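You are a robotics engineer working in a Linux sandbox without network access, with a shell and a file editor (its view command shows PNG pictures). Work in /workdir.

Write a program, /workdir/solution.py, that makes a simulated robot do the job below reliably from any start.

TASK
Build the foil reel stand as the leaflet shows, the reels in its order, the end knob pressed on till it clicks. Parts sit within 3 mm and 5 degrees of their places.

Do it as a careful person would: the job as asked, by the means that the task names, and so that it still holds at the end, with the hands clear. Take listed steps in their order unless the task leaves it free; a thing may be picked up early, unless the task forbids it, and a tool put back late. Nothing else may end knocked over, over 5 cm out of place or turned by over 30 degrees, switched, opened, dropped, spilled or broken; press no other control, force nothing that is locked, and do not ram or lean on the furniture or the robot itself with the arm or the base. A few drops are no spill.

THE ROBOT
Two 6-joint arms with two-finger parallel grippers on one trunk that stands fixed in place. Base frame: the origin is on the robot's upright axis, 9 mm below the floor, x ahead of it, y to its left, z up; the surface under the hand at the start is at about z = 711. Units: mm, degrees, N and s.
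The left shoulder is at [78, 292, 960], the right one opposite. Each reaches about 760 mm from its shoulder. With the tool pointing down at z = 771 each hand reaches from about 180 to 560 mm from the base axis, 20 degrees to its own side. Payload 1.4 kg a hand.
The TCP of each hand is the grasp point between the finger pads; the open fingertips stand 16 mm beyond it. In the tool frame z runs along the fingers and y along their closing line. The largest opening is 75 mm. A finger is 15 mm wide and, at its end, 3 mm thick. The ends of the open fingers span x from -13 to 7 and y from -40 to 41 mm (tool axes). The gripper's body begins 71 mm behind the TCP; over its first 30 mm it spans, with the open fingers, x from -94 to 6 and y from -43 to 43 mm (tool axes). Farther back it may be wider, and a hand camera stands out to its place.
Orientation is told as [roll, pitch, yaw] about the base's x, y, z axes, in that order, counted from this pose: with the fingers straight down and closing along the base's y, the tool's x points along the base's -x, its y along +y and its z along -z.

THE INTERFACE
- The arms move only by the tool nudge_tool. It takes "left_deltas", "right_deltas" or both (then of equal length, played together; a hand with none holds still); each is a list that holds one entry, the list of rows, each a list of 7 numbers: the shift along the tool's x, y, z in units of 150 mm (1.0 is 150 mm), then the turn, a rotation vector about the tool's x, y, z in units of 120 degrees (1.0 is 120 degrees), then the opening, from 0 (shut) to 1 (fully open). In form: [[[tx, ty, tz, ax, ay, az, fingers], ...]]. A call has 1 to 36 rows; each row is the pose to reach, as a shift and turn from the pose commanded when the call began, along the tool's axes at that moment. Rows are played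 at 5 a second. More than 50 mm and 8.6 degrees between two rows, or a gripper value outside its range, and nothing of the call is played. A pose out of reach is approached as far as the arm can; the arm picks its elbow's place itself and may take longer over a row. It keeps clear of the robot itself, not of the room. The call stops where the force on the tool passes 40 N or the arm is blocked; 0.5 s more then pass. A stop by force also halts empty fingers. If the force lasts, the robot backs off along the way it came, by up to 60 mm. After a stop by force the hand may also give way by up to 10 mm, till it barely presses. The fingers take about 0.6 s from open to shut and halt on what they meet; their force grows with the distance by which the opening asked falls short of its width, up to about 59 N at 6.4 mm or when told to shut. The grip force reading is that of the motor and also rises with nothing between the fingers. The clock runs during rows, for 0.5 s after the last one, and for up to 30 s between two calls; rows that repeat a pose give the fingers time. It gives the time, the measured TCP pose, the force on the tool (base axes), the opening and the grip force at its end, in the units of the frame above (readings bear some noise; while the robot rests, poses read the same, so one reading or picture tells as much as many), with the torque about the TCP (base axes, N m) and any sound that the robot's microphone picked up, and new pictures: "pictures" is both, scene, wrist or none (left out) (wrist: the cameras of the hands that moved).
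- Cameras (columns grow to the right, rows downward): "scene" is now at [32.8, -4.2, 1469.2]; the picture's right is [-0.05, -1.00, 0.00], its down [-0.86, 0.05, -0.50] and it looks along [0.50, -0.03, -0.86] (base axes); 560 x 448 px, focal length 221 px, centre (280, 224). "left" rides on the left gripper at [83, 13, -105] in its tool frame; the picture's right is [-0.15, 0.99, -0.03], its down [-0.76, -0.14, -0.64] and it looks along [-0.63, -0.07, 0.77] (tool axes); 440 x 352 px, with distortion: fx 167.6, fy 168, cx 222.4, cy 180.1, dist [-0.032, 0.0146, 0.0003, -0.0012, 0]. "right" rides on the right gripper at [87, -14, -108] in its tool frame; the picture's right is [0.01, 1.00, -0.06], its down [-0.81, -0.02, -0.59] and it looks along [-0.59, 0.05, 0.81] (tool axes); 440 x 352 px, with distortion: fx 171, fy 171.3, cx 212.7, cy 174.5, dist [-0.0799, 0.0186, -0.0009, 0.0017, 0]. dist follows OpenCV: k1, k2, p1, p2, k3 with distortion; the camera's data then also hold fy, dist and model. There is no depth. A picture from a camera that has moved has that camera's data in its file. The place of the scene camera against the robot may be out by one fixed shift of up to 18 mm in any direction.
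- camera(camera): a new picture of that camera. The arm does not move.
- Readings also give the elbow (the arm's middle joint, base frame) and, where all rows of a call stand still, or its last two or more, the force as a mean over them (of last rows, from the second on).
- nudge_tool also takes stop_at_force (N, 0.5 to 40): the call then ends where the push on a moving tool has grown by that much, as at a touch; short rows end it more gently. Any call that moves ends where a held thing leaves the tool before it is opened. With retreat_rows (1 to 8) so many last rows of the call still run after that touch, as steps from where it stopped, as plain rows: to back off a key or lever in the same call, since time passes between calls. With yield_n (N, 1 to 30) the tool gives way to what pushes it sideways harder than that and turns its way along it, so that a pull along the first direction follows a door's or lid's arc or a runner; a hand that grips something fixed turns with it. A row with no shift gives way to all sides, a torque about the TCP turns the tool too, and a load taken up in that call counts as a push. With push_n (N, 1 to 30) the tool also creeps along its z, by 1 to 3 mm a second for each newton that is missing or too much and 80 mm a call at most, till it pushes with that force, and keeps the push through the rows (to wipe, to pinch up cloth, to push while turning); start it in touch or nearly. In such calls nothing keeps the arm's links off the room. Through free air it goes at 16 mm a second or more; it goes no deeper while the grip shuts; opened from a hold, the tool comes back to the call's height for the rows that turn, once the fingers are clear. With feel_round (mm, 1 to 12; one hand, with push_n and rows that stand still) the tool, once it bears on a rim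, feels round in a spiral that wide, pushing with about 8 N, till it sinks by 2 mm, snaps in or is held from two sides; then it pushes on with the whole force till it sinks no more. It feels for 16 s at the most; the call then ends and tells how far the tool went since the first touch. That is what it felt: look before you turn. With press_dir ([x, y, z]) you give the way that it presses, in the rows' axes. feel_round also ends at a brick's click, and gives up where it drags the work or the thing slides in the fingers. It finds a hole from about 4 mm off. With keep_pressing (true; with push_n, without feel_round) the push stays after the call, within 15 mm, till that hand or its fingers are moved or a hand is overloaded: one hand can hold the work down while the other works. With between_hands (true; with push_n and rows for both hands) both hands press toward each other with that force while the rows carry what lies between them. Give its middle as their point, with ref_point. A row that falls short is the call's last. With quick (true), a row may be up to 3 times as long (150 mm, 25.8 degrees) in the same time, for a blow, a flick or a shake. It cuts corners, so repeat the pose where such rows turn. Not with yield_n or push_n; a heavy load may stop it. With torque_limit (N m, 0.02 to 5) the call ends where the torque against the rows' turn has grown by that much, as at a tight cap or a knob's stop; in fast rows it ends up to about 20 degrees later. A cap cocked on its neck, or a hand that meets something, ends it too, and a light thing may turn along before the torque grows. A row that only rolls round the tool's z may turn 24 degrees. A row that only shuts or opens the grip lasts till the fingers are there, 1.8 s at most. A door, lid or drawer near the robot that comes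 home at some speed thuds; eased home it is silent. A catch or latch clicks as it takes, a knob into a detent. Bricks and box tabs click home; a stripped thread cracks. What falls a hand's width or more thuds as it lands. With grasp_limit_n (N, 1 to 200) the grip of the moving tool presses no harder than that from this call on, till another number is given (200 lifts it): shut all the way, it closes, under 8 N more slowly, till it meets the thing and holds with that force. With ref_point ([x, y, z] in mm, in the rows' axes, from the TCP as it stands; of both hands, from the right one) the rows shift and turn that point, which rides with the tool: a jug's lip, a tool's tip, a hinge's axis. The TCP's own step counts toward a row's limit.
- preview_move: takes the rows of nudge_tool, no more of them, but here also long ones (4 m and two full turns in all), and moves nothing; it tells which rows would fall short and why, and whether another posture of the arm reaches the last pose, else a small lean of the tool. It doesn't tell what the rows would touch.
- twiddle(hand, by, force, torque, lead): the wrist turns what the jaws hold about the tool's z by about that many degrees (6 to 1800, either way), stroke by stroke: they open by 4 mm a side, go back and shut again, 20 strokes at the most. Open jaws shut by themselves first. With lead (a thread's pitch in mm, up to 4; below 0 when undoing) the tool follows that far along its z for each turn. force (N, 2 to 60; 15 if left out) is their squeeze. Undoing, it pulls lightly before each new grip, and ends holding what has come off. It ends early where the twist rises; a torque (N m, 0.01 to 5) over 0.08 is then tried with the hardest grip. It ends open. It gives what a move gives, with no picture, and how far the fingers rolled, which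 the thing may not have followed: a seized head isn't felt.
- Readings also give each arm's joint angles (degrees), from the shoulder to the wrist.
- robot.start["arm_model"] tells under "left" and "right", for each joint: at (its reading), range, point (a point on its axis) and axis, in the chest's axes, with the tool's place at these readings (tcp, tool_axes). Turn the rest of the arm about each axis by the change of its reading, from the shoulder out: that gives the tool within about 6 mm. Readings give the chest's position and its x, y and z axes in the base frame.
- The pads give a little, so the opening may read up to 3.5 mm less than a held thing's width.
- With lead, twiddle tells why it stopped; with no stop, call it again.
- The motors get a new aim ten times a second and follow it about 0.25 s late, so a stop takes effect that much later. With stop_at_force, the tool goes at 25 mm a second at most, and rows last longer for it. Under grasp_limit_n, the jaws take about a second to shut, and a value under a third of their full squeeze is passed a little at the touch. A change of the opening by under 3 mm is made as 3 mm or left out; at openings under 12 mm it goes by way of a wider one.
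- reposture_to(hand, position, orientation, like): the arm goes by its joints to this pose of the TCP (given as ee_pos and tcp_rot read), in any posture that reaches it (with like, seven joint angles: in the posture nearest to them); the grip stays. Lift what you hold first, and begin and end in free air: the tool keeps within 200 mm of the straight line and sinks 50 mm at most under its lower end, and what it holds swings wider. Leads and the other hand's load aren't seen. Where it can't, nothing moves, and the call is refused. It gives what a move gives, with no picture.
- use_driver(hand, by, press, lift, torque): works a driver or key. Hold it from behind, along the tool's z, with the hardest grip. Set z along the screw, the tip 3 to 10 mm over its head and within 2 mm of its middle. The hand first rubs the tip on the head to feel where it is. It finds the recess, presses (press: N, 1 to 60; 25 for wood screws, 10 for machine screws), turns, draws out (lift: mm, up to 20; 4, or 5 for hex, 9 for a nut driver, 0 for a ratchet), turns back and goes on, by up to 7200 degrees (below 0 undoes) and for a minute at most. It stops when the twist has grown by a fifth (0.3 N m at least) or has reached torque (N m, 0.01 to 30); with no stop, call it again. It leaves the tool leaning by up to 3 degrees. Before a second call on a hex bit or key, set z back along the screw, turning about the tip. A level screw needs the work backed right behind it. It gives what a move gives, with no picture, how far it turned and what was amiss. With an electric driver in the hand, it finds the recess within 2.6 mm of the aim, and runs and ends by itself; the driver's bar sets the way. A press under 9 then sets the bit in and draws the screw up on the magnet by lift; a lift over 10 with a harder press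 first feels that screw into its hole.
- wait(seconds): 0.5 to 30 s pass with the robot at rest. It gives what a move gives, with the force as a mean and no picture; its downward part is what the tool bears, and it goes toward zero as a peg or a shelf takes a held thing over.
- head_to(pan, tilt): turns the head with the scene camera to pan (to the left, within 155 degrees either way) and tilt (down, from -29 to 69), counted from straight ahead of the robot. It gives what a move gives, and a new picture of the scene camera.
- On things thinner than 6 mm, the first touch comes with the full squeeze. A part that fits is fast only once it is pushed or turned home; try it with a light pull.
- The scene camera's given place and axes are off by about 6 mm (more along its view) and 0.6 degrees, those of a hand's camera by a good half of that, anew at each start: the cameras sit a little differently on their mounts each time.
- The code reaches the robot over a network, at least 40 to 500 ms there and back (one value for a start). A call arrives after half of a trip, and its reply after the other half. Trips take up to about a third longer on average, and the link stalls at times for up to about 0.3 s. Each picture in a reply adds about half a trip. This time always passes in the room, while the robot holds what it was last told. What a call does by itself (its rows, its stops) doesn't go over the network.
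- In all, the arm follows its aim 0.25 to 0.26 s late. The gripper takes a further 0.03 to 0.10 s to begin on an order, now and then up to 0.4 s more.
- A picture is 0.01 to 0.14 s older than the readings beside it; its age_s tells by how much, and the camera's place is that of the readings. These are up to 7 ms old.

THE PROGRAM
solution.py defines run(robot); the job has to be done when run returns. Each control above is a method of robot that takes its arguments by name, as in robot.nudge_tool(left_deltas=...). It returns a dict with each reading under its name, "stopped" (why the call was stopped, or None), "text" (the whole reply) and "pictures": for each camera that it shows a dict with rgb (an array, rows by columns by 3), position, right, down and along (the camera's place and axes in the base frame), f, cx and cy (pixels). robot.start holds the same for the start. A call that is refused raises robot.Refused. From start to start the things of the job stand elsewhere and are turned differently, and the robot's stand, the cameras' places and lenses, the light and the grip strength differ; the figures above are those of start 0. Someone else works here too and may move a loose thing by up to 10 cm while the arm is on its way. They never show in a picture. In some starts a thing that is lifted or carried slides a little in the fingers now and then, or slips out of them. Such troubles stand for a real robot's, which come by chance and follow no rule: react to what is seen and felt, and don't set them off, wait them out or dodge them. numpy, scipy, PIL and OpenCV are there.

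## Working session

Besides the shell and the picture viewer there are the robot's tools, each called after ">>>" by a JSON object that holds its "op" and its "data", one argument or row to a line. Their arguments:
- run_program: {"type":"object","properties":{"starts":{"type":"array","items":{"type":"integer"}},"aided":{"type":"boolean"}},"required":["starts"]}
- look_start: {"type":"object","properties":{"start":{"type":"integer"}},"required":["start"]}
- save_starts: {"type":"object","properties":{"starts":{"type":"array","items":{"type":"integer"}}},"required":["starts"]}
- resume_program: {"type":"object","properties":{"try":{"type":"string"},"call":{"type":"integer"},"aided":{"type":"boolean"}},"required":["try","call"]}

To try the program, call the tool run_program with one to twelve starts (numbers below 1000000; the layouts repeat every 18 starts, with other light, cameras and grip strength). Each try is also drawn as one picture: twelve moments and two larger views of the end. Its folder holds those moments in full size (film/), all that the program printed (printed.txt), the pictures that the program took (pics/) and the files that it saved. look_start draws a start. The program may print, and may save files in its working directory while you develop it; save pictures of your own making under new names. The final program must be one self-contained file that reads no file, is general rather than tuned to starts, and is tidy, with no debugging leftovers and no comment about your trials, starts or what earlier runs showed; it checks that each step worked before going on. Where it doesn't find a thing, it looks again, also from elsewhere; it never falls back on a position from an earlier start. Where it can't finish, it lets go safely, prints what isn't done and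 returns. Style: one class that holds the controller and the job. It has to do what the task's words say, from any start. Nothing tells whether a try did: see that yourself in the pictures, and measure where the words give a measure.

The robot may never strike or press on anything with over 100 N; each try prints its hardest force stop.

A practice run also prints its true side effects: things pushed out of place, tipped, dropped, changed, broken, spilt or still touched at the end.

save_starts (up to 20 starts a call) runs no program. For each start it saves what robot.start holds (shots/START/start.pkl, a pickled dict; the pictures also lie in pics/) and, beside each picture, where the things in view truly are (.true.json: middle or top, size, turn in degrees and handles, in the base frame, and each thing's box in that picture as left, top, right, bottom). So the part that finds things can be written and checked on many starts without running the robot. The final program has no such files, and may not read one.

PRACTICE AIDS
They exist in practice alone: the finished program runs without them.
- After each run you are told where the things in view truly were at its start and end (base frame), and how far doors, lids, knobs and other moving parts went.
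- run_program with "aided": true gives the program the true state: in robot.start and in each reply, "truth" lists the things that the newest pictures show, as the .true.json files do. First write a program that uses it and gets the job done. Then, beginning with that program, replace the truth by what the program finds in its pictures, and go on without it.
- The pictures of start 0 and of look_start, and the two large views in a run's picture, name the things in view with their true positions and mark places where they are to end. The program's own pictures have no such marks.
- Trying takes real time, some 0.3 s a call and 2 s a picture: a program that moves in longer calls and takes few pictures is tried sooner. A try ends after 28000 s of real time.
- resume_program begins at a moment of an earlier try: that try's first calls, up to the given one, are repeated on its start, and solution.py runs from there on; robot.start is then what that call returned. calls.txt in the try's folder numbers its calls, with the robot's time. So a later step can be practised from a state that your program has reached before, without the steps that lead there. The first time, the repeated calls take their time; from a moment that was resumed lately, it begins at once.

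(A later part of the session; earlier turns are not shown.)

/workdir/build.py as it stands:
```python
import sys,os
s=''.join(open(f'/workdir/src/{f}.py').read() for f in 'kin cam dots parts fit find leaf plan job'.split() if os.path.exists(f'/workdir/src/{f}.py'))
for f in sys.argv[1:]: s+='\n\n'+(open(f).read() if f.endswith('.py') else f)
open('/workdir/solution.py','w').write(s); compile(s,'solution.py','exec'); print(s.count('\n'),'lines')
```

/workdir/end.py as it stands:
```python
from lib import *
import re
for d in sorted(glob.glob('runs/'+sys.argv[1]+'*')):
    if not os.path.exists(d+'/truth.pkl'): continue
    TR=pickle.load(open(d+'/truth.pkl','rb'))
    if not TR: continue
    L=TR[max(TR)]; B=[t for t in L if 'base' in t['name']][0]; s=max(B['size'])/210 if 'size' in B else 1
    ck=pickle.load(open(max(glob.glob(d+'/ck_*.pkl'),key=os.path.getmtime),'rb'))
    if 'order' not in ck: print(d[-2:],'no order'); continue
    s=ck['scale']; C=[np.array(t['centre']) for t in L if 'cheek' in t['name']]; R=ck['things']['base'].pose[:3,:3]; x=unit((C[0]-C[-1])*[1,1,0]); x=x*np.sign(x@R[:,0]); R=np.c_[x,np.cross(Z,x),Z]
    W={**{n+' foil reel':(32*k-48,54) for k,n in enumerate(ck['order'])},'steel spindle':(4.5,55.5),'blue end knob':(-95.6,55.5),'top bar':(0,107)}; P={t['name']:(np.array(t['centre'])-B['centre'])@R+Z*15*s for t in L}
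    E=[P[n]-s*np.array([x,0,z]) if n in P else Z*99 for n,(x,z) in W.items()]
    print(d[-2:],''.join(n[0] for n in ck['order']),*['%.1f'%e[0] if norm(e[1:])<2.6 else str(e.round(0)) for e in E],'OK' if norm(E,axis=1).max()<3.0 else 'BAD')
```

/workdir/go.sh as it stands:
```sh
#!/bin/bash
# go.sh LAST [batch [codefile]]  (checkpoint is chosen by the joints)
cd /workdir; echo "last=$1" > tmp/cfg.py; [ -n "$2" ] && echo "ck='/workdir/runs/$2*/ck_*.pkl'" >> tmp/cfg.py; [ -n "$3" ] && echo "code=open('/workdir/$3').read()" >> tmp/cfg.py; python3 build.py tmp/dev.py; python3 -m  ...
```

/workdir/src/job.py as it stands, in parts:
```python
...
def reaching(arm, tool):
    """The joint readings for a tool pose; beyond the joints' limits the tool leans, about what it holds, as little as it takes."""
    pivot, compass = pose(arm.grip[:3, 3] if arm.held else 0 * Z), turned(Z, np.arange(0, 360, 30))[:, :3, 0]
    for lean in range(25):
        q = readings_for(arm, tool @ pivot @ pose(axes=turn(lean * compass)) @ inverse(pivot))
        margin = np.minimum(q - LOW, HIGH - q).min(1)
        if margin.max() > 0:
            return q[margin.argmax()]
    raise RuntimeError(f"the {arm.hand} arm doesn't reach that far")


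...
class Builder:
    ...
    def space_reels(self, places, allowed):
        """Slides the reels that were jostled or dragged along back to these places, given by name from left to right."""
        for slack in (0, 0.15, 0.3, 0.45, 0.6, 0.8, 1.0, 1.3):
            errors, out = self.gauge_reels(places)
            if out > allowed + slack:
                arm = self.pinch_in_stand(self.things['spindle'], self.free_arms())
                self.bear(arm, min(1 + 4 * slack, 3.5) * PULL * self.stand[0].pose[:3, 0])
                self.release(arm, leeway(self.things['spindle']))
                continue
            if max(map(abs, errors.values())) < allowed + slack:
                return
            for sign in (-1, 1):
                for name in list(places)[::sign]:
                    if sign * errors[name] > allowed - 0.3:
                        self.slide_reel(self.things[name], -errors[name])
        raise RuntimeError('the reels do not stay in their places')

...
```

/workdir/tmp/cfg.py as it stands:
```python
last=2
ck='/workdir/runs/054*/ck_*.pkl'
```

```bash
cd /workdir && ./lg 162 50 | cut -c1-150; grep -n "CK" runs/054_start173/log.txt; sed -n 306,331p runs/054_start173/log.txt | cut -c1-150;  ./go.sh 99 054
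```

```text
runs/055_start162
 /workdir/runs/054_start162/ck_56.pkl
 == CK 56 cheek 1 t 157.2
 58 fit cheek 0.99/80 [-0.3 0.2 -0.4 -0.2 -0.2 -0.2]
 58 fit base 0.96/360 [-0.6 -0.5 0.3 0 0 -0.3]
 60 settle [0 1.5 0.1 0 0.1 0.3] 1 ->0.6
 61 slide [2.3 2.4 1.4 0.9 -0.6 -0.2]
 61 offset cheek [0.2 -0.6 -8.6 0.9 -0.6 -0.2]
 62 slide [-1.5 -0.8 5.4 3.7 -2.1 -0.5]
 63 slide [-1.4 0.8 4.5 3.8 -1.9 -0.6]
 64 offset cheek [0.7 4.5 2.9 3.5 -1.8 -0.6]
 65 fingers left 29.7 29.8 0.0 [-8 8.2 -21.5]
 66 slide [0.5 -1.4 -2.6 2.2 -1.3 -0.8]
 67 look left 111 [-2.2 1.6 -0.7 0 0.1 0 ]
 67 fit base 0.96/328 [-0.1 0 0.1 0 0 0 ]
 67 fit cheek 1.00/52 [-0.3 0.4 0.4 -0.2 -0.3 0 ]
 67 offset cheek [-0.3 0.4 0.4 -0.2 -0.3 0 ]
 == CK 67 cheek 2 t 181.7
 67 offset cheek [-164.8 20.7 -0.8 0.1 0 -170.6]
 70 look left 75 [2.3 -2.3 0.5 0 -0.1 0.1]
 70 fit cheek 0.99/92 [0.2 0.4 0.1 0 0 0 ]
 74 settle [1 1 0.7 -0.3 0 -0.1] 3 ->0.6
 75 fingers left 0 15.0 59.1 [0.1 -0.1 0.1]
 76 slide [-0.4 2 2.6 0.4 0 0 ]
 79 fit cheek 0.97/116 [-0.4 -0.4 -0.4 0.3 -0.9 -0.3]
 79 fit base 0.89/368 0.89/368 [-0.2 -0.3 -0.2 0 0 0 ]
 82 settle [-0.1 0.9 0.8 0.2 0.2 0.2] 2 ->1.2
 83 slide [-2.2 3.7 2.6 0.8 0.1 0.1]
 83 offset cheek [0.5 0.3 -7.4 0.8 0.1 0.1]
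 86 offset cheek [-0.1 0 -0.1 0.2 0.2 0.2]
 87 fingers left 30.0 30.1 0.1 [2.3 3.7 0.4]
 90 fit base 0.93/332 [-0.4 -0.1 0.1 0 0 0.1]
 90 fit cheek 0.99/87 [0 -0.2 0.1 -0.1 -0.1 0.4]
 90 offset cheek [0 -0.2 0.1 -0.1 -0.1 0.4]
 == CK 90 copper t 225.1
5: == CK 26 base t 79.4
6: == CK 26 cheek 1 t 79.4
21: == CK 45 cheek 2 t 123.8
36: == CK 65 red t 165.1
52: == CK 83 dark t 204.3
65: == CK 97 copper t 241.8
78: == CK 112 silver t 278.5
95: == CK 130 spindle t 324.7
210: == CK 215 knob t 511.1
232: == CK 257 bar t 592.9
330: == CK 390 recover t 872.8
379: == CK 444 recover t 990.0
 337 gauge [-3.  -4.8 -6.3 -7.8] 2.3
 339 fit base 0.95/233 [ 0.1 -0.1 -0.1  0.1  0.   0. ]
 341 settle [-1.   0.1 -1.6 -0.2  0.1 -0.3] 1 ->1.1
 342 fingers left 0 54.8 10.5 [0.4 0.3 0.2]
 343 slide [-5.1 -0.4 -0.9 -0.3  0.9  0.8]
 353 settle [ 1.  -6.   0.9 -0.9 -0.4 -0.8] 10 ->10.1
 354 fingers left 69.8 69.8 0.1 [ 0.3 -0.5  0.2]
 357 fit base 0.95/278 [ 0.1  0.2  0.3 -0.   0.  -0.1]
 358 settle [-0.3 -0.1  0.6 -0.1 -0.2 -0. ] 0 ->0.7
 359 fingers left 0 54.5 14.8 [-0.3  0.3 -0.7]
 367 settle [ 1.2 -1.6  1.3  0.1  0.  -0.1] 7 ->1.7
 368 fingers left 69.5 69.5 0.0 [-0.   0.1 -0. ]
 371 fit base 0.94/325 [-0.   0.   0.2 -0.  -0.   0.1]
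 373 settle [ 0.1 -1.   1.2  0.   0.1 -0.1] 1 ->0.7
 374 fingers left 0 54.5 15.9 [ 0.   0.2 -0.1]
 379 settle [ 1.3 -0.5  1.   0.1 -0.1  0. ] 4 ->1.3
 380 fingers left 69.5 69.5 0.0 [-0.  0. -0.]
 383 fit base 0.86/316 0.86/316 [-0.1  0.1  0.  -0.   0.  -0. ]
 386 settle [ 0.9  2.2 -0.4  0.4 -0.1  0. ] 2 ->0.8
 387 fingers left 0 54.5 15.6 [-0.   0.1 -0. ]
 388 settle [ 0.3 -3.   1.9 -0.   0.   0. ] 1 ->0.8
 389 fingers left 69.5 69.5 0.1 [-0.1  0.3 -0.1]
 PRINT Trouble: the reels do not stay in their places [('persist', 1994), ('space_reels', 1904)]
 390 recover
 == CK 390 recover t 872.8
 393 fit base 0.88/303 0.88/301 [ 0.6 -0.3 -0.2  0.   0.   0. ]
2166 lines
```

```bash
cd /workdir && sed -i 's/        if margin.max() > 0:/        if margin.max() > 1:/' src/job.py && grep -n "margin.max() >" src/job.py && ./go.sh 99 054
```

```text
77:        if margin.max() > 1:
2166 lines
```

>>> {"op": "resume_program", "data": {
  "try": "054_start173",
  "call": 257,
  "aided": true
}}

```text
start 173: the program ran to its end; ended at 881 s after 134 calls; force stops 0; side effects: none; picture: runs/056_start173/film.png
truly, at the start (base frame, mm): reel stand base middle [478.0, 157.0, 719.0], turned -85.0 degrees; stand cheek middle [433.0, 365.0, 764.0], turned -76.0 degrees; stand cheek middle [450.0, 297.0, 764.0], turned -76.0 degrees; red foil reel middle [318.0, 185.0, 738.0], turned 174.0 degrees; silver foil reel middle [274.0, 366.0, 738.0], turned 108.0 degrees; copper foil reel middle [303.0, 245.0, 738.0], turned 174.0 degrees; dark foil reel middle [288.0, 305.0, 738.0], turned -92.0 degrees; steel spindle middle [368.0, -149.0, 725.0], turned 13.0 degrees; top bar middle [523.0, -82.0, 713.0], turned -39.0 degrees; blue end knob middle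 [320.0, 50.0, 721.0], turned 104.0 degrees
truly, at the end (base frame, mm): reel stand base middle [475.0, 166.0, 719.0], turned -83.0 degrees; stand cheek middle [466.0, 239.0, 764.0], turned -83.0 degrees; stand cheek middle [484.0, 95.0, 764.0], turned -83.0 degrees; red foil reel middle [469.0, 214.0, 757.0], turned 7.0 degrees; silver foil reel middle [473.0, 181.0, 757.0], turned -173.0 degrees; copper foil reel middle [477.0, 150.0, 757.0], turned 7.0 degrees; dark foil reel middle [481.0, 120.0, 757.0], turned 7.0 degrees; steel spindle middle [475.0, 161.0, 759.0], turned 7.0 degrees; top bar middle [474.0, 166.0, 811.0], turned -83.0 degrees; blue end knob middle [462.0, 260.0, 759.0], turned -173.0 degrees
```

```bash
cd /workdir && ./lg 173 90 | cut -c1-150 | grep -v "fit base"; ./py end.py 056
```

```text
runs/056_start173
 /workdir/runs/054_start173/ck_257.pkl
 == CK 257 bar t 593.1
 261 fit spindle 0.98/41 [3.1 0.3 -0.2 0 -0.1 0 ]
 261 offset spindle [3.1 0.3 -0.2 0 -0.1 0 ]
 261 gauge [-2.7 -4.3 -5.8 -7.1] 3.1
 267 settle [0.6 0.6 1.8 0.4 0.1 0 ] 2 ->0.8
 268 fingers right 0 25.0 54.9 [0.3 0.1 0.2]
 269 bear right [0 0 0.] [3.2 0 0 ] [ 0.4 0.2 -0.3]
 270 bear right [3.2 0 0 ] [0 0 0.] [-0.5 -0.1 0.3]
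 271 fingers right 40.0 40.0 0.1 [0 0 -0.]
 272 slide [1.4 -3.3 -3.5 -0.7 -0.3 0.1]
 275 fit spindle 0.87/37 0.87/38 [3.5 -0.1 -0.1 0 0 0 ]
 275 offset spindle [3.5 -0.1 -0.1 0 0 0 ]
 275 gauge [-2.5 -4.5 -5.8 -7.1] 3.5
 280 settle [-0.7 0.7 0.5 0.1 -0.4 0.2] 1 ->0.8
 281 fingers right 0 25.0 54.9 [0 0 -0.]
 282 bear right [0 0 0.] [5.1 0 0 ] [-2.2 -0.7 0.2]
 283 bear right [5.1 0 0 ] [0 0 0.] [0.1 0.3 0.1]
 284 fingers right 40.0 40.0 0.0 [0 0 -0.]
 288 fit spindle 0.98/40 [1.4 -0.2 -0.3 0 0 0 ]
 288 offset spindle [1.4 -0.2 -0.3 0 0 0 ]
 288 gauge [-3 -4.8 -6.3 -7.8] 1.4
 295 settle [0.7 0.2 -1.2 0 -0.2 -0.3] 3 ->1.3
 296 fingers left 0 55.0 12.0 [0.3 0.4 0.2]
 297 slide [-6 -1.2 -0.6 -0.5 0.6 1 ]
 307 settle [2 -6.8 0.6 -0.6 -0.6 -1 ] 10 ->10.5
 308 fingers left 70.0 70.0 0.1 [0.4 -0.6 0.3]
 314 settle [-0.9 -0.1 -1.2 -0.1 0.1 0 ] 2 ->0.7
 315 fingers left 0 54.5 15.2 [0.2 0 0.2]
 321 settle [1.3 -2.7 1.8 0.1 0.1 0.1] 5 ->1.4
 322 fingers left 69.5 69.5 0.1 [-0.1 -0.3 -0.1]
 328 settle [0.7 0.9 1.7 0.1 -0.3 -0.2] 2 ->0.5
 329 fingers left 0 54.5 9.0 [-0.1 0.2 0 ]
 331 settle [0.9 -0.8 -0.4 0 -0.1 -0.1] 1 ->1.0
 332 fingers left 69.5 69.5 0.1 [-0.1 0.1 0 ]
 338 settle [1.3 -0.2 1.7 -0.2 -0.3 -0.1] 2 ->1.0
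 339 fingers left 0 54.5 15.2 [-0.1 -0.6 0 ]
 341 settle [0.3 -3 1.9 0 0 0 ] 2 ->1.2
 342 fingers left 69.5 69.5 0.0 [0.1 0.2 0.1]
 345 fit spindle 0.93/32 [3.2 0.2 0.1 0 0 0 ]
 345 offset spindle [3.2 0.2 0.1 0 0 0 ]
 345 gauge [2.6 3.5 2 0.5] 3.2
 349 settle [-0.5 0.6 -0.5 0.2 0 0 ] 0 ->1.0
 350 fingers right 0 25.0 55.4 [0.6 -0.4 0.5]
 351 bear right [0 0 0.] [9 0 0.] [-10.9 -4.1 1 ]
 352 bear right [9 0 0.] [0 0 0.] [ 1.1 0.6 -0.2]
 353 fingers right 40.0 40.0 0.0 [0.2 -0.1 -0.1]
 357 fit spindle 1.00/42 [0.6 0.1 -0.1 0 -0.1 0.1]
 357 offset spindle [0.6 0.1 -0.1 0 -0.1 0.1]
 357 gauge [-0.5 0.8 -0.8 -2 ] 0.6
 362 settle [-0.9 0.5 -0.7 -0.1 0.1 -0.2] 1 ->1.0
 363 fingers left 0 54.8 9.8 [0.1 0 0 ]
 369 settle [0.3 -2 1.9 0 0 0 ] 6 ->1.6
 370 fingers left 69.8 69.8 0.1 [-0.4 -0.3 -0.3]
 373 fit spindle 0.88/32 0.89/31 [0.8 0.3 0.1 0 0 0 ]
 373 offset spindle [0.8 0.3 0.1 0 0 0 ]
 373 gauge [0.5 0.5 0.5 -0.5] 0.8
 373 offset bar [251.9 17.1 -98.2 -0.4 -0.7 -135.7]
 375 fit bar 0.95/140 [-0.3 0.1 0.3 0 0 -0.1]
 377 settle [0.3 1.8 -0.4 -0.3 0 0.1] 1 ->1.0
 378 fingers left 0 25.2 32.6 [0.1 -0.1 0 ]
 381 fit bar 0.98/89 [-0.2 -0.1 0.1 0.4 -0.2 -0.1]
 384 settle [-0.1 1.5 -2.3 0.2 0.4 0.2] 2 ->1.2
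 386 offset bar [0.2 0.7 0.6 0.4 0.1 0.1]
 387 fingers left 40.2 40.2 0.0 [-0.3 -0.8 -0.2]
 389 fit bar 0.95/110 [-0.2 0.3 0.3 -0.1 0.2 0 ]
 389 offset bar [-0.2 0.3 0.3 -0.1 0.2 0 ]
 389 recover
 == CK 389 recover t 875.2
73 rscd -0.9 0.7 0.3 -1.1 0.5 -0.3 -0.1 OK
```

```bash
cd /workdir && sed -i 's/min(1 + 4 \* slack, 3.5) \* PULL/min(1.6 + 2 * slack, 2.7) * PULL/' src/job.py && grep -n "PULL" src/job.py && ./go.sh 99 && cat src/cam.py src/dots.py
```

```text
23:PULL = 3.2  # This force draws the spindle's head home, and leaves the stand where it is.
646:                self.bear(arm, PULL * self.stand[0].pose[:3, 0])
690:                self.bear(arm, min(1.6 + 2 * slack, 2.7) * PULL * self.stand[0].pose[:3, 0])
2166 lines

# Cameras. A camera's frame has x to the picture's right, y down and z along its view.
def view_of(picture):
    """A picture with its lens and the pose that the robot gives for its camera."""
    u, _, vt = np.linalg.svd(np.array([picture['right'], picture['down'], picture['along']], float).T)
    dist = picture.get('dist')
    view = SimpleNamespace(
        rgb=np.asarray(picture['rgb'], np.float32), given=pose(picture['position'], u @ vt),
        focal=np.array([picture['f'], picture.get('fy', picture['f'])]), centre=np.array([picture['cx'], picture['cy']]) - 0.5,
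        dist=np.zeros(5) if dist is None else np.asarray(dist, float), state=None, hands=[])
    view.pose = view.given.copy()
    view.size = np.array(view.rgb.shape[1::-1])
    corners = rays(view, np.array([[0, 0], [1, 0], [0, 1], [1, 1]]) * view.size)
    view.widest = 1.05 * (corners[:, :2] ** 2).sum(1).max()
    return view


def rays(view, pixels):
    """Directions, in the camera's frame and with z = 1, of these pixels."""
    matrix = np.array([[view.focal[0], 0, view.centre[0]], [0, view.focal[1], view.centre[1]], [0, 0, 1]])
    flat = cv2.undistortPointsIter(np.asarray(pixels, float).reshape(-1, 1, 2), matrix, view.dist, None, None, (1, 20, 0))
    return np.c_[flat.reshape(-1, 2), np.ones(len(flat))]


def pixels_of(view, local):
    """Pixels of points given in the camera's frame; far outside the picture for those out of view."""
    depth = np.maximum(local[..., 2], 1e-3)
    x, y = local[..., 0] / depth, local[..., 1] / depth
    k1, k2, p1, p2, k3 = view.dist
    out = x * x + y * y > view.widest
    x, y = np.where(out, 0, x), np.where(out, 0, y)
    r = x * x + y * y
    gain = 1 + r * (k1 + r * (k2 + r * k3))
    bent = np.stack([x * gain + 2 * p1 * x * y + p2 * (r + 2 * x * x), y * gain + p1 * (r + 2 * y * y) + 2 * p2 * x * y], -1)
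    return np.where(out[..., None], -1000.0, bent * view.focal + view.centre)


def project(view, points):
    return pixels_of(view, carry(inverse(view.pose), points))


def pixel_grid(view, step):
    return np.stack(np.meshgrid(np.arange(0, view.size[0], step), np.arange(0, view.size[1], step)), -1) + (step - 1) / 2


def in_picture(view, pixels, margin=0.0):
    return ((pixels >= margin) & (pixels <= view.size - 1 - margin)).all(-1)


def on_level(camera, directions, height=0.0):
    """Where rays given in a camera's frame meet the level plane at this height."""
    d = directions @ camera[:3, :3].T
    return camera[:3, 3] + d * ((height - camera[2, 3]) / np.minimum(d[..., 2:], -1e-3))


def sample(image, pixels):
    pixels = np.asarray(pixels, np.float32)
    grid = pixels if pixels.ndim == 3 else pixels.reshape(1, -1, 2)
    values = cv2.remap(image, grid[..., 0], grid[..., 1], cv2.INTER_LINEAR, borderMode=cv2.BORDER_REPLICATE)
    return values.reshape(pixels.shape[:-1] + image.shape[2:])


def from_above(view, low, high, step, height=0.0):
    """The picture laid out on a level plane: colours, where they are seen, and the points."""
    x, y = np.meshgrid(np.arange(low[0], high[0], step), np.arange(low[1], high[1], step), indexing='ij')
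    points = np.stack([x, y, np.full(x.shape, height)], -1)
    pixels = project(view, points)
    return sample(view.rgb, pixels), in_picture(view, pixels, 1), points


def blur(image, sigma):
    return cv2.GaussianBlur(image, (0, 0), sigma)


# The spots of the table cloth serve as landmarks. The table's top is the plane z = 0.
def find_spots(view, reach):
    """Rays to the cloth's spots in a picture, out to this distance from the camera's foot."""
    step = 1.5
    foot = view.pose[:2, 3]
    low, high = np.maximum(foot - reach, (50, -750)), np.minimum(foot + reach, (900, 650))
    rgb, seen, _ = from_above(view, low, high, step)
    grey = np.log(blur(rgb.mean(2), 1.0) + 8)
    dark = blur(grey, 7 / step) - blur(grey, 3.6 / step)
    whole = cv2.erode(seen.astype(np.uint8), np.ones((19, 19)), borderValue=0) > 0
    i, j = np.nonzero((dark == cv2.dilate(dark, np.ones((9, 9)))) & (dark > 0.025) & whole)
    if len(i) == 0:
        return np.zeros((0, 3))
    slope = np.stack([dark[i + 1, j] - dark[i - 1, j], dark[i, j + 1] - dark[i, j - 1]], 1) / 2
    mixed = (dark[i + 1, j + 1] + dark[i - 1, j - 1] - dark[i + 1, j - 1] - dark[i - 1, j + 1]) / 4
    bend = np.stack([dark[i + 1, j] + dark[i - 1, j] - 2 * dark[i, j] - 1e-7, mixed,
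                     mixed, dark[i, j + 1] + dark[i, j - 1] - 2 * dark[i, j] - 1e-7], 1).reshape(-1, 2, 2)
    peaks = np.c_[i, j] - np.clip(np.linalg.solve(bend, slope[..., None])[..., 0], -1, 1)
    angles = np.arange(16) * np.pi / 8
    around = peaks[:, None, ::-1] + 12.5 / step * np.c_[np.cos(angles), np.sin(angles)]
    ring = sample(grey, around) - sample(grey, peaks[:, ::-1])[:, None]
    contrast = np.median(ring, 1)
    colour = sample(blur(rgb, 1.5), around)
    tint = (np.ptp(colour, axis=2) / (colour.mean(2) + 10)).max(1)
    good = (contrast > 0.12) & (contrast < 0.9) & (ring.min(1) > 0.45 * contrast) & (ring.max(1) < 1.6 * contrast) & (tint < 0.3)
    local = carry(inverse(view.pose), np.c_[low + peaks[good] * step, np.zeros(good.sum())])
    distance = norm(local, axis=1)
    coarse = local[:, 2] * distance / view.pose[2, 3] / view.focal[0]
    return (local / local[:, 2:])[coarse < 6.0]


def spot_errors(view, camera, spots, marks):
    """Weighted misfit of marks against spots, with its slopes by the camera's pose and by the marks."""
    arm = np.c_[marks, np.zeros(len(marks))] - camera[:3, 3]
    local = arm @ camera[:3, :3]
    depth = np.maximum(local[:, 2:], 10.0)
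    by_point = (np.eye(3) - (local / depth)[:, :, None] * Z)[:, :2] @ camera[:3, :3].T / depth[..., None]
    by_mark = by_point[..., :2]
    spread = (0.08 / view.focal[0]) ** 2 * np.eye(2) + 0.15 ** 2 * by_mark @ by_mark.transpose(0, 2, 1)
    weight = inverse(np.linalg.cholesky(spread))
    error = weight @ (local / depth - spots)[:, :2, None]
    return error[..., 0], weight @ np.concatenate([-by_point, np.radians(by_point @ skew(arm))], 2), weight @ by_mark


def fit_camera(view, camera, spots, marks, guess, tolerance, rounds=2):
    """The camera pose that lays these spots on their marks, tied loosely to a guess."""
    tie = 1 / np.array([15, 15, 15, 5, 5, 5.0]) ** 2
    for _ in range(rounds):
        error, slope, _ = spot_errors(view, camera, spots, marks)
        trust = 1 / (1 + (error ** 2).sum(1) / tolerance ** 2) / max(1, tolerance / 2) ** 2
        firmness = np.einsum('n,nij,nik->jk', trust, slope, slope) + np.diag(tie)
        pull = np.einsum('n,nij,ni->j', trust, slope, error) - tie * change_to(camera, guess)
        camera = moved(camera, -np.linalg.solve(firmness, pull))
    return camera, firmness


def match_spots(view, marks, search):
    """The best match of a view's spots with the marks that lies within search mm, or None."""
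    if len(view.spots) < 8:
        return None
    tree, guess = cKDTree(marks), view.pose
    hits = on_level(guess, view.spots)[:, :2]
    company = (norm(hits[:, None] - hits, axis=2) < 60) @ (tree.query(hits)[0] < 16).astype(float)
    merit = company - norm(hits - guess[:2, 3], axis=1) / 25
    best = None
    for _ in range(4):
        seed = np.argmax(merit)
        apart = norm(hits - hits[seed], axis=1)
        merit[apart < 45] -= 100
        for mark in tree.query_ball_point(hits[seed], search):
            camera = moved(guess, np.r_[marks[mark] - hits[seed], np.zeros(4)])
            for radius, gate, tolerance in ((35, 9, 16), (60, 8, 12), (95, 7, 8), (150, 6, 5), (240, 5, 3), (900, 4, 2), (900, 3, 2)):
                gap, nearest = tree.query(on_level(camera, view.spots)[:, :2])
                use = (gap < gate) & (apart < radius)
                camera, firmness = fit_camera(view, camera, view.spots[use], marks[nearest[use]], guess, tolerance)
            misfit = norm(spot_errors(view, camera, view.spots, marks[nearest])[0], axis=1)
            good = misfit < 4
            score = np.exp(-misfit ** 2 / 12).sum() - 0.2 * ((gap < 12) & ~good).sum()
            if best is None or score > best.score:
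                best = SimpleNamespace(score=score, pose=camera, firmness=firmness, share=good.sum() / max(1, (gap < 12).sum()),
                                       spots=np.nonzero(misfit < 6)[0], marks=nearest[misfit < 6])
        if best is not None and best.share > 0.75 and best.score > 14:
            break
    return best


# How an arm truly stands differs from its readings. The errors, six numbers each: joint offsets,
# sag for each N m, the arm's mount, the camera's mount, and what is left near the present posture.
ERROR_MEAN = np.r_[np.zeros(6), 0.04, 0.04, 0.04, 0.5, 0.65, 0.5, 0, 0, 0, 0, -0.6, 0, np.zeros(12)]
ERROR_SPREAD = np.r_[1.5, 0.5, 0.7, 2.2, 2.2, 2.5, 0.01, 0.02, 0.05, 0.12, 0.2, 0.01,
                     1.5, 1.5, 1.5, 0.25, 0.6, 0.25, 2.2, 2.2, 2.2, 0.22, 0.22, 0.22, 0.06, 0.05, 0.05, 0.1, 0.1, 0.1]
VIEW_SPREAD = np.array([0.25, 0.25, 0.25, 0.05, 0.05, 0.05])


def joint_load(hand, q):
    """The torque (N m) that an arm's own weight puts on each joint."""
    points, axes, tool = chain(hand, q)
    masses = ((1, points[..., 1:3, :].mean(-2), 1.5), (2, points[..., 2:4, :].mean(-2), 1.0), (3, points[..., 4, :], 0.45),
              (5, points[..., 5, :] + tool[..., :3, 2] * 60, 0.9))
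    return -sum(0.00981 * mass * np.cross(axes, at[..., None, :] - points)[..., 2] * (np.arange(6) <= last) for last, at, mass in masses)


def stretch(q):
    """How far the elbow is into the nearly straight range, in which the readings tell the reach poorly."""
    return np.maximum(0, 65 - q[..., 2])


def bend(arm, q, errors):
    """How far the true joint angles lie from the readings q."""
    return errors[:6] + errors[6:12] * joint_load(arm.hand, q) + errors[24:]


def mount(hand, errors):
    """Takes poses from the frame of an arm's readings to that of the table."""
    shoulder = pose((60, 300 * SIDE[hand], SHOULDER_Z))
    return moved(shoulder, errors[12:18]) @ inverse(shoulder)


def true_poses(arm, errors):
    """Tool and camera poses over the table for an arm's readings, and the camera's slope by the errors."""
    q, foot = arm.q + bend(arm, arm.q, errors), mount(arm.hand, errors)
    tool = foot @ forward(arm.hand, q)
    camera = tool @ moved(arm.eye, errors[18:24])
    by_joint = lever(camera[:3, 3] - tool[:3, 3]) @ jacobian(arm.hand, q)
    slope = np.hstack([by_joint, by_joint * joint_load(arm.hand, arm.q),
                       lever(camera[:3, 3] - carry(foot, chain(arm.hand, q)[0][0])), np.kron(np.eye(2), tool[:3, :3]), by_joint])
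    return tool, camera, slope


def survey_fit(scene, views, marks, table):
    """Fits the marks, the cameras' poses and both arms' errors to a scene view and some hand views."""
    views = [scene] + views
    first = {'left': 0, 'right': 30}
    errors = np.tile(ERROR_MEAN, 2)
    errors[[14, 44]] = -table
    expected, spread = errors.copy(), np.diag(np.tile(ERROR_SPREAD, 2) ** 2)
    spread[np.ix_([14, 44], [14, 44])] += 20.0 ** 2
    given = moved(scene.given, np.r_[0, 0, -table, 0, 0, 0])
    count = 60 + 6 * len(views)
    for _ in range(6):
        firmness, pull = np.eye(count + marks.size) * 1e-6, np.zeros(count + marks.size)
        firmness[:60, :60] = inverse(spread)
        pull[:60] = firmness[:60, :60] @ (errors - expected)
        for k, view in enumerate(views):
            own = 60 + 6 * k + np.arange(6)
            error, by_pose, by_mark = spot_errors(view, view.pose, view.spots[view.match.spots], marks[view.match.marks])
            trust, slope = 1 / (1 + (error ** 2).sum(1) / 4), np.concatenate([by_pose, by_mark], 2)
            index = np.c_[np.tile(own, (len(error), 1)), count + 2 * view.match.marks[:, None] + [0, 1]]
            np.add.at(firmness, (index[:, :, None], index[:, None]), np.einsum('n,nij,nik->njk', trust, slope, slope))
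            np.add.at(pull, index, np.einsum('n,nij,ni->nj', trust, slope, error))
            if view is scene:
                index, slope, error = own, np.eye(6), change_to(given, view.pose)
                weight = np.diag(1 / np.array([12, 12, 20, 0.5, 0.5, 0.5]) ** 2)
            else:
                arm = first[view.state.hand] + np.arange(30)
                _, camera, by_error = true_poses(view.state, errors[arm])
                index, slope, error = np.r_[own, arm[:24]], np.c_[np.eye(6), -by_error[:, :24]], change_to(camera, view.pose)
                local = by_error[:, 24:] * ERROR_SPREAD[24:]
                weight = inverse(local @ local.T + np.diag(VIEW_SPREAD ** 2))
            firmness[np.ix_(index, index)] += slope.T @ weight @ slope
            pull[index] += slope.T @ weight @ error
        step = -np.linalg.solve(firmness, pull)
        errors, marks = errors + step[:60], marks + step[count:].reshape(-1, 2)
        for k, view in enumerate(views):
            view.pose = moved(view.pose, step[60 + 6 * k:66 + 6 * k])
    doubt = inverse(firmness[:count, :count])
    return marks, {hand: (errors[k:k + 30], doubt[k:k + 30, k:k + 30]) for hand, k in first.items()}


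def read_joints(hand, reply):
    """The best estimate of the joint angles from a reply's angles and tool pose."""
    q = np.delete(np.array(reply[hand + '_joint angles'], float), 2)
    weight = 1 / np.array([0.1, 0.1, 0.1, 0.06, 0.06, 0.06])
    slope = jacobian(hand, q) * weight[:, None]
    error = weight * change_to(forward(hand, q), read_pose(hand, reply))
    return q + np.linalg.solve(slope.T @ slope + np.eye(6) / 0.05 ** 2, slope.T @ error)


def read_pose(hand, reply):
    return pose(reply[hand + '_ee_pos'], tool_axes(*reply[hand + '_tcp_rot']))
```

>>> {"op": "run_program", "data": {
  "starts": [174,175,176,177,178,179,180,181,182,183,191,194],
  "aided": true
}}

```text
start 174: the program ran to its end; ended at 732 s after 362 calls; force stops 0; side effects: none; picture: runs/057_start174/film.png
truly, at the start (base frame, mm): reel stand base middle [468.0, -243.0, 721.0], turned -16.0 degrees; stand cheek middle [552.0, 30.0, 766.0], turned -100.0 degrees; stand cheek middle [540.0, -39.0, 766.0], turned -100.0 degrees; red foil reel middle [374.0, -90.0, 741.0], turned 81.0 degrees; silver foil reel middle [405.0, 93.0, 741.0], turned -11.0 degrees; copper foil reel middle [385.0, -29.0, 741.0], turned 81.0 degrees; dark foil reel middle [395.0, 32.0, 741.0], turned 81.0 degrees; steel spindle middle [289.0, -417.0, 727.0], turned -10.0 degrees; top bar middle [409.0, -510.0, 715.0], turned -162.0 degrees; blue end knob middle [323.0, -215.0, 724.0], turned 80.0 degrees
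truly, at the end (base frame, mm): reel stand base middle [426.0, -279.0, 721.0], turned -102.0 degrees; stand cheek middle [440.0, -207.0, 766.0], turned -102.0 degrees; stand cheek middle [411.0, -350.0, 766.0], turned -102.0 degrees; red foil reel middle [435.0, -233.0, 760.0], turned -11.0 degrees; silver foil reel middle [429.0, -262.0, 760.0], turned -11.0 degrees; copper foil reel middle [422.0, -294.0, 760.0], turned -11.0 degrees; dark foil reel middle [416.0, -326.0, 760.0], turned 168.0 degrees; steel spindle middle [424.0, -283.0, 761.0], turned -12.0 degrees; top bar middle [425.0, -278.0, 813.0], turned -102.0 degrees; blue end knob middle [444.0, -186.0, 761.0], turned 169.0 degrees

start 175: the program ran to its end; ended at 712 s after 336 calls; force stops 0; side effects: none; picture: runs/057_start175/film.png
truly, at the start (base frame, mm): reel stand base middle [571.0, -132.0, 726.0], turned -11.0 degrees; stand cheek middle [576.0, 202.0, 770.0], turned -87.0 degrees; stand cheek middle [580.0, 133.0, 770.0], turned -87.0 degrees; red foil reel middle [429.0, 47.0, 745.0], turned 102.0 degrees; silver foil reel middle [420.0, 233.0, 745.0], turned 90.0 degrees; copper foil reel middle [426.0, 109.0, 745.0], turned 102.0 degrees; dark foil reel middle [423.0, 171.0, 745.0], turned 102.0 degrees; steel spindle middle [415.0, -290.0, 732.0], turned -4.0 degrees; top bar middle [345.0, -189.0, 720.0], turned 85.0 degrees; blue end knob middle [405.0, -86.0, 728.0], turned 93.0 degrees
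truly, at the end (base frame, mm): reel stand base middle [527.0, -34.0, 726.0], turned -99.0 degrees; stand cheek middle [591.0, 200.0, 786.0], turned -85.0 degrees; stand cheek middle [515.0, -104.0, 770.0], turned -99.0 degrees; red foil reel middle [429.0, 47.0, 745.0], turned 102.0 degrees; silver foil reel middle [420.0, 233.0, 745.0], turned 90.0 degrees; copper foil reel middle [426.0, 109.0, 745.0], turned 102.0 degrees; dark foil reel middle [423.0, 171.0, 745.0], turned 102.0 degrees; steel spindle middle [415.0, -290.0, 732.0], turned -4.0 degrees; top bar middle [345.0, -189.0, 720.0], turned 85.0 degrees; blue end knob middle [405.0, -86.0, 728.0], turned 93.0 degrees

start 176: the program ran to its end; ended at 734 s after 358 calls; force stops 0; side effects: none; picture: runs/057_start176/film.png
truly, at the start (base frame, mm): reel stand base middle [477.0, -119.0, 713.0], turned -151.0 degrees; stand cheek middle [492.0, 185.0, 757.0], turned -90.0 degrees; stand cheek middle [492.0, 117.0, 757.0], turned -90.0 degrees; red foil reel middle [338.0, 37.0, 732.0], turned -107.0 degrees; silver foil reel middle [337.0, 223.0, 732.0], turned 123.0 degrees; copper foil reel middle [338.0, 99.0, 732.0], turned -107.0 degrees; dark foil reel middle [337.0, 161.0, 732.0], turned -108.0 degrees; steel spindle middle [310.0, -299.0, 719.0], turned -1.0 degrees; top bar middle [472.0, -325.0, 707.0], turned 168.0 degrees; blue end knob middle [309.0, -95.0, 716.0], turned 90.0 degrees; leaflet middle [740.0, -92.0, 831.0], turned -83.0 degrees
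truly, at the end (base frame, mm): reel stand base middle [440.0, -71.0, 713.0], turned -99.0 degrees; stand cheek middle [450.0, 1.0, 757.0], turned -98.0 degrees; stand cheek middle [429.0, -141.0, 757.0], turned -99.0 degrees; red foil reel middle [447.0, -24.0, 751.0], turned -9.0 degrees; silver foil reel middle [442.0, -56.0, 751.0], turned -9.0 degrees; copper foil reel middle [438.0, -85.0, 751.0], turned 171.0 degrees; dark foil reel middle [433.0, -117.0, 751.0], turned 171.0 degrees; steel spindle middle [439.0, -75.0, 753.0], turned -10.0 degrees; top bar middle [439.0, -69.0, 803.0], turned -98.0 degrees; blue end knob middle [454.0, 22.0, 753.0], turned 170.0 degrees

start 177: the program ran to its end; ended at 725 s after 343 calls; force stops 0; side effects: none; picture: runs/057_start177/film.png
truly, at the start (base frame, mm): reel stand base middle [508.0, -110.0, 719.0], turned 56.0 degrees; stand cheek middle [572.0, 170.0, 762.0], turned -104.0 degrees; stand cheek middle [557.0, 105.0, 762.0], turned -104.0 degrees; copper foil reel middle [402.0, 124.0, 738.0], turned -106.0 degrees; silver foil reel middle [431.0, 245.0, 738.0], turned -106.0 degrees; red foil reel middle [387.0, 64.0, 738.0], turned -106.0 degrees; dark foil reel middle [417.0, 185.0, 738.0], turned -106.0 degrees; steel spindle middle [278.0, -255.0, 725.0], turned -15.0 degrees; top bar middle [360.0, -344.0, 714.0], turned -93.0 degrees; blue end knob middle [327.0, -57.0, 721.0], turned -104.0 degrees; leaflet middle [750.0, -144.0, 828.0], turned -91.0 degrees
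truly, at the end (base frame, mm): reel stand base middle [477.0, -33.0, 719.0], turned -110.0 degrees; stand cheek middle [500.0, 33.0, 762.0], turned -110.0 degrees; stand cheek middle [453.0, -98.0, 762.0], turned -110.0 degrees; copper foil reel middle [491.0, 10.0, 756.0], turned -20.0 degrees; silver foil reel middle [481.0, -18.0, 756.0], turned -20.0 degrees; red foil reel middle [471.0, -46.0, 756.0], turned -20.0 degrees; dark foil reel middle [461.0, -74.0, 756.0], turned -20.0 degrees; steel spindle middle [474.0, -36.0, 758.0], turned 160.0 degrees; top bar middle [477.0, -33.0, 807.0], turned 70.0 degrees; blue end knob middle [507.0, 53.0, 758.0], turned 160.0 degrees

start 178: the program ran to its end; ended at 870 s after 360 calls; force stops 0; side effects: none; picture: runs/057_start178/film.png
truly, at the start (base frame, mm): reel stand base middle [484.0, -262.0, 720.0], turned 160.0 degrees; stand cheek middle [558.0, 112.0, 764.0], turned -99.0 degrees; stand cheek middle [547.0, 44.0, 764.0], turned -99.0 degrees; copper foil reel middle [391.0, 51.0, 739.0], turned -109.0 degrees; silver foil reel middle [410.0, 174.0, 739.0], turned 143.0 degrees; red foil reel middle [382.0, -10.0, 739.0], turned -109.0 degrees; dark foil reel middle [401.0, 112.0, 739.0], turned -109.0 degrees; steel spindle middle [301.0, -338.0, 726.0], turned -9.0 degrees; top bar middle [265.0, -217.0, 714.0], turned 80.0 degrees; blue end knob middle [332.0, -136.0, 722.0], turned 81.0 degrees
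truly, at the end (base frame, mm): reel stand base middle [474.0, -118.0, 720.0], turned -100.0 degrees; stand cheek middle [488.0, -46.0, 764.0], turned -100.0 degrees; stand cheek middle [461.0, -188.0, 764.0], turned -100.0 degrees; copper foil reel middle [483.0, -71.0, 758.0], turned -11.0 degrees; silver foil reel middle [477.0, -102.0, 758.0], turned 170.0 degrees; red foil reel middle [471.0, -133.0, 758.0], turned -11.0 degrees; dark foil reel middle [466.0, -164.0, 758.0], turned 169.0 degrees; steel spindle middle [473.0, -122.0, 760.0], turned -11.0 degrees; top bar middle [473.0, -118.0, 811.0], turned 79.0 degrees; blue end knob middle [491.0, -24.0, 760.0], turned -10.0 degrees

start 179: the program ran to its end; ended at 947 s after 435 calls; force stops 0; side effects: none; picture: runs/057_start179/film.png
truly, at the start (base frame, mm): reel stand base middle [499.0, -58.0, 707.0], turned -80.0 degrees; stand cheek middle [466.0, 203.0, 750.0], turned -90.0 degrees; stand cheek middle [468.0, 136.0, 750.0], turned -92.0 degrees; copper foil reel middle [312.0, 118.0, 726.0], turned -114.0 degrees; silver foil reel middle [311.0, 242.0, 726.0], turned 85.0 degrees; red foil reel middle [312.0, 56.0, 726.0], turned -114.0 degrees; dark foil reel middle [311.0, 180.0, 726.0], turned -118.0 degrees; steel spindle middle [285.0, -280.0, 713.0], turned -1.0 degrees; top bar middle [417.0, -330.0, 701.0], turned -16.0 degrees; blue end knob middle [283.0, -77.0, 709.0], turned -90.0 degrees; leaflet middle [692.0, -127.0, 834.0], turned -92.0 degrees
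truly, at the end (base frame, mm): reel stand base middle [429.0, -31.0, 707.0], turned -88.0 degrees; stand cheek middle [427.0, 40.0, 750.0], turned -88.0 degrees; stand cheek middle [431.0, -101.0, 750.0], turned -88.0 degrees; copper foil reel middle [428.0, 15.0, 744.0], turned 2.0 degrees; silver foil reel middle [428.0, -14.0, 744.0], turned 1.0 degrees; red foil reel middle [429.0, -45.0, 744.0], turned -179.0 degrees; dark foil reel middle [430.0, -76.0, 744.0], turned -178.0 degrees; steel spindle middle [429.0, -36.0, 745.0], turned -1.0 degrees; top bar middle [428.0, -31.0, 795.0], turned 92.0 degrees; blue end knob middle [426.0, 60.0, 745.0], turned -179.0 degrees

start 180: the program ran to its end; ended at 927 s after 407 calls; force stops 0; side effects: none; picture: runs/057_start180/film.png
truly, at the start (base frame, mm): reel stand base middle [538.0, -98.0, 726.0], turned -148.0 degrees; stand cheek middle [590.0, 173.0, 770.0], turned -101.0 degrees; stand cheek middle [577.0, 105.0, 770.0], turned -101.0 degrees; copper foil reel middle [421.0, 119.0, 745.0], turned -68.0 degrees; silver foil reel middle [446.0, 241.0, 745.0], turned 78.0 degrees; red foil reel middle [409.0, 58.0, 745.0], turned -70.0 degrees; dark foil reel middle [434.0, 180.0, 745.0], turned -70.0 degrees; steel spindle middle [314.0, -265.0, 731.0], turned 171.0 degrees; top bar middle [514.0, -317.0, 720.0], turned -2.0 degrees; blue end knob middle [354.0, -65.0, 728.0], turned 79.0 degrees; leaflet middle [787.0, -88.0, 833.0], turned -112.0 degrees
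truly, at the end (base frame, mm): reel stand base middle [488.0, -40.0, 726.0], turned -110.0 degrees; stand cheek middle [513.0, 29.0, 770.0], turned -110.0 degrees; stand cheek middle [464.0, -107.0, 770.0], turned -110.0 degrees; copper foil reel middle [504.0, 5.0, 764.0], turned -20.0 degrees; silver foil reel middle [493.0, -25.0, 764.0], turned -20.0 degrees; red foil reel middle [483.0, -53.0, 764.0], turned 160.0 degrees; dark foil reel middle [472.0, -82.0, 764.0], turned -20.0 degrees; steel spindle middle [486.0, -43.0, 765.0], turned -21.0 degrees; top bar middle [489.0, -39.0, 816.0], turned 70.0 degrees; blue end knob middle [520.0, 49.0, 765.0], turned 160.0 degrees

start 181: the program ran to its end; ended at 823 s after 353 calls; force stops 0; side effects: none; picture: runs/057_start181/film.png
truly, at the start (base frame, mm): reel stand base middle [360.0, -303.0, 725.0], turned -98.0 degrees; stand cheek middle [494.0, 63.0, 768.0], turned -101.0 degrees; stand cheek middle [482.0, -1.0, 768.0], turned -101.0 degrees; copper foil reel middle [326.0, 10.0, 744.0], turned 141.0 degrees; silver foil reel middle [350.0, 132.0, 744.0], turned -116.0 degrees; red foil reel middle [315.0, -51.0, 744.0], turned 77.0 degrees; dark foil reel middle [338.0, 71.0, 744.0], turned 141.0 degrees; steel spindle middle [222.0, -374.0, 731.0], turned -12.0 degrees; top bar middle [318.0, -507.0, 720.0], turned 155.0 degrees; blue end knob middle [260.0, -175.0, 727.0], turned -101.0 degrees; leaflet middle [670.0, -303.0, 846.0], turned -119.0 degrees
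truly, at the end (base frame, mm): reel stand base middle [362.0, -302.0, 725.0], turned -98.0 degrees; stand cheek middle [371.0, -234.0, 768.0], turned -98.0 degrees; stand cheek middle [352.0, -369.0, 768.0], turned -98.0 degrees; copper foil reel middle [369.0, -257.0, 761.0], turned -8.0 degrees; silver foil reel middle [364.0, -287.0, 761.0], turned 172.0 degrees; red foil reel middle [360.0, -316.0, 761.0], turned -9.0 degrees; dark foil reel middle [356.0, -346.0, 761.0], turned 172.0 degrees; steel spindle middle [361.0, -306.0, 763.0], turned -10.0 degrees; top bar middle [361.0, -302.0, 812.0], turned -98.0 degrees; blue end knob middle [375.0, -214.0, 763.0], turned 172.0 degrees

start 182: the program ran to its end; ended at 874 s after 368 calls; force stops 0; side effects: none; picture: runs/057_start182/film.png
truly, at the start (base frame, mm): reel stand base middle [575.0, -166.0, 710.0], turned 42.0 degrees; stand cheek middle [485.0, 249.0, 754.0], turned -76.0 degrees; stand cheek middle [501.0, 183.0, 754.0], turned -76.0 degrees; red foil reel middle [369.0, 70.0, 729.0], turned -88.0 degrees; silver foil reel middle [325.0, 251.0, 729.0], turned -99.0 degrees; copper foil reel middle [354.0, 130.0, 729.0], turned -88.0 degrees; dark foil reel middle [339.0, 190.0, 729.0], turned -88.0 degrees; steel spindle middle [418.0, -263.0, 716.0], turned -166.0 degrees; top bar middle [324.0, -92.0, 704.0], turned 114.0 degrees; blue end knob middle [370.0, -65.0, 712.0], turned 104.0 degrees
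truly, at the end (base frame, mm): reel stand base middle [495.0, 3.0, 710.0], turned -90.0 degrees; stand cheek middle [495.0, 74.0, 754.0], turned -90.0 degrees; stand cheek middle [494.0, -68.0, 754.0], turned -90.0 degrees; red foil reel middle [494.0, 49.0, 747.0], turned 0.0 degrees; silver foil reel middle [494.0, 18.0, 747.0], turned 0.0 degrees; copper foil reel middle [494.0, -13.0, 747.0], turned 0.0 degrees; dark foil reel middle [494.0, -44.0, 747.0], turned -180.0 degrees; steel spindle middle [494.0, -2.0, 749.0], turned -179.0 degrees; top bar middle [496.0, 2.0, 800.0], turned 90.0 degrees; blue end knob middle [495.0, 96.0, 749.0], turned 6.0 degrees

start 183: the program ran to its end; ended at 732 s after 345 calls; force stops 0; side effects: none; picture: runs/057_start183/film.png
truly, at the start (base frame, mm): reel stand base middle [499.0, 123.0, 716.0], turned 88.0 degrees; stand cheek middle [447.0, 383.0, 760.0], turned -76.0 degrees; stand cheek middle [463.0, 316.0, 760.0], turned -76.0 degrees; red foil reel middle [332.0, 202.0, 735.0], turned -75.0 degrees; silver foil reel middle [287.0, 383.0, 735.0], turned -74.0 degrees; copper foil reel middle [317.0, 262.0, 735.0], turned -74.0 degrees; dark foil reel middle [302.0, 323.0, 735.0], turned -74.0 degrees; steel spindle middle [384.0, -131.0, 722.0], turned 7.0 degrees; top bar middle [504.0, -120.0, 710.0], turned -30.0 degrees; blue end knob middle [334.0, 67.0, 718.0], turned 104.0 degrees
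truly, at the end (base frame, mm): reel stand base middle [471.0, 119.0, 716.0], turned -110.0 degrees; stand cheek middle [495.0, 188.0, 760.0], turned -109.0 degrees; stand cheek middle [446.0, 52.0, 760.0], turned -110.0 degrees; red foil reel middle [487.0, 164.0, 754.0], turned -20.0 degrees; silver foil reel middle [476.0, 134.0, 754.0], turned -20.0 degrees; copper foil reel middle [466.0, 106.0, 754.0], turned -20.0 degrees; dark foil reel middle [455.0, 76.0, 754.0], turned -20.0 degrees; steel spindle middle [469.0, 115.0, 756.0], turned -22.0 degrees; top bar middle [471.0, 121.0, 807.0], turned 70.0 degrees; blue end knob middle [502.0, 208.0, 756.0], turned 160.0 degrees

start 191: the program ran to its end; ended at 880 s after 359 calls; force stops 0; side effects: none; picture: runs/057_start191/film.png
truly, at the start (base frame, mm): reel stand base middle [478.0, 157.0, 719.0], turned -85.0 degrees; stand cheek middle [433.0, 365.0, 764.0], turned -76.0 degrees; stand cheek middle [450.0, 297.0, 764.0], turned -76.0 degrees; red foil reel middle [318.0, 185.0, 738.0], turned 174.0 degrees; silver foil reel middle [274.0, 366.0, 738.0], turned 108.0 degrees; copper foil reel middle [303.0, 245.0, 738.0], turned 174.0 degrees; dark foil reel middle [288.0, 305.0, 738.0], turned -92.0 degrees; steel spindle middle [368.0, -149.0, 725.0], turned 13.0 degrees; top bar middle [523.0, -82.0, 713.0], turned -39.0 degrees; blue end knob middle [320.0, 50.0, 721.0], turned 104.0 degrees
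truly, at the end (base frame, mm): reel stand base middle [477.0, 159.0, 719.0], turned -85.0 degrees; stand cheek middle [470.0, 232.0, 764.0], turned -85.0 degrees; stand cheek middle [483.0, 87.0, 764.0], turned -85.0 degrees; red foil reel middle [472.0, 207.0, 757.0], turned 5.0 degrees; silver foil reel middle [475.0, 174.0, 757.0], turned 5.0 degrees; copper foil reel middle [478.0, 144.0, 757.0], turned 5.0 degrees; dark foil reel middle [481.0, 112.0, 757.0], turned 5.0 degrees; steel spindle middle [477.0, 154.0, 759.0], turned -175.0 degrees; top bar middle [477.0, 159.0, 811.0], turned -85.0 degrees

start 194: the program ran to its end; ended at 710 s after 352 calls; force stops 0; side effects: none; picture: runs/057_start194/film.png
truly, at the start (base frame, mm): reel stand base middle [477.0, -119.0, 713.0], turned -151.0 degrees; stand cheek middle [492.0, 185.0, 757.0], turned -90.0 degrees; stand cheek middle [492.0, 117.0, 757.0], turned -90.0 degrees; red foil reel middle [338.0, 37.0, 732.0], turned -107.0 degrees; silver foil reel middle [337.0, 223.0, 732.0], turned 123.0 degrees; copper foil reel middle [338.0, 99.0, 732.0], turned -107.0 degrees; dark foil reel middle [337.0, 161.0, 732.0], turned -108.0 degrees; steel spindle middle [310.0, -299.0, 719.0], turned -1.0 degrees; top bar middle [472.0, -325.0, 707.0], turned 168.0 degrees; blue end knob middle [309.0, -95.0, 716.0], turned 90.0 degrees; leaflet middle [740.0, -92.0, 831.0], turned -83.0 degrees
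truly, at the end (base frame, mm): reel stand base middle [438.0, -72.0, 713.0], turned -99.0 degrees; stand cheek middle [448.0, -1.0, 757.0], turned -99.0 degrees; stand cheek middle [426.0, -142.0, 757.0], turned -99.0 degrees; red foil reel middle [444.0, -27.0, 751.0], turned -9.0 degrees; silver foil reel middle [439.0, -57.0, 751.0], turned -9.0 degrees; copper foil reel middle [435.0, -86.0, 751.0], turned 171.0 degrees; dark foil reel middle [430.0, -118.0, 751.0], turned 171.0 degrees; steel spindle middle [436.0, -77.0, 753.0], turned -10.0 degrees; top bar middle [438.0, -71.0, 803.0], turned -99.0 degrees; blue end knob middle [451.0, 20.0, 753.0], turned 171.0 degrees
```

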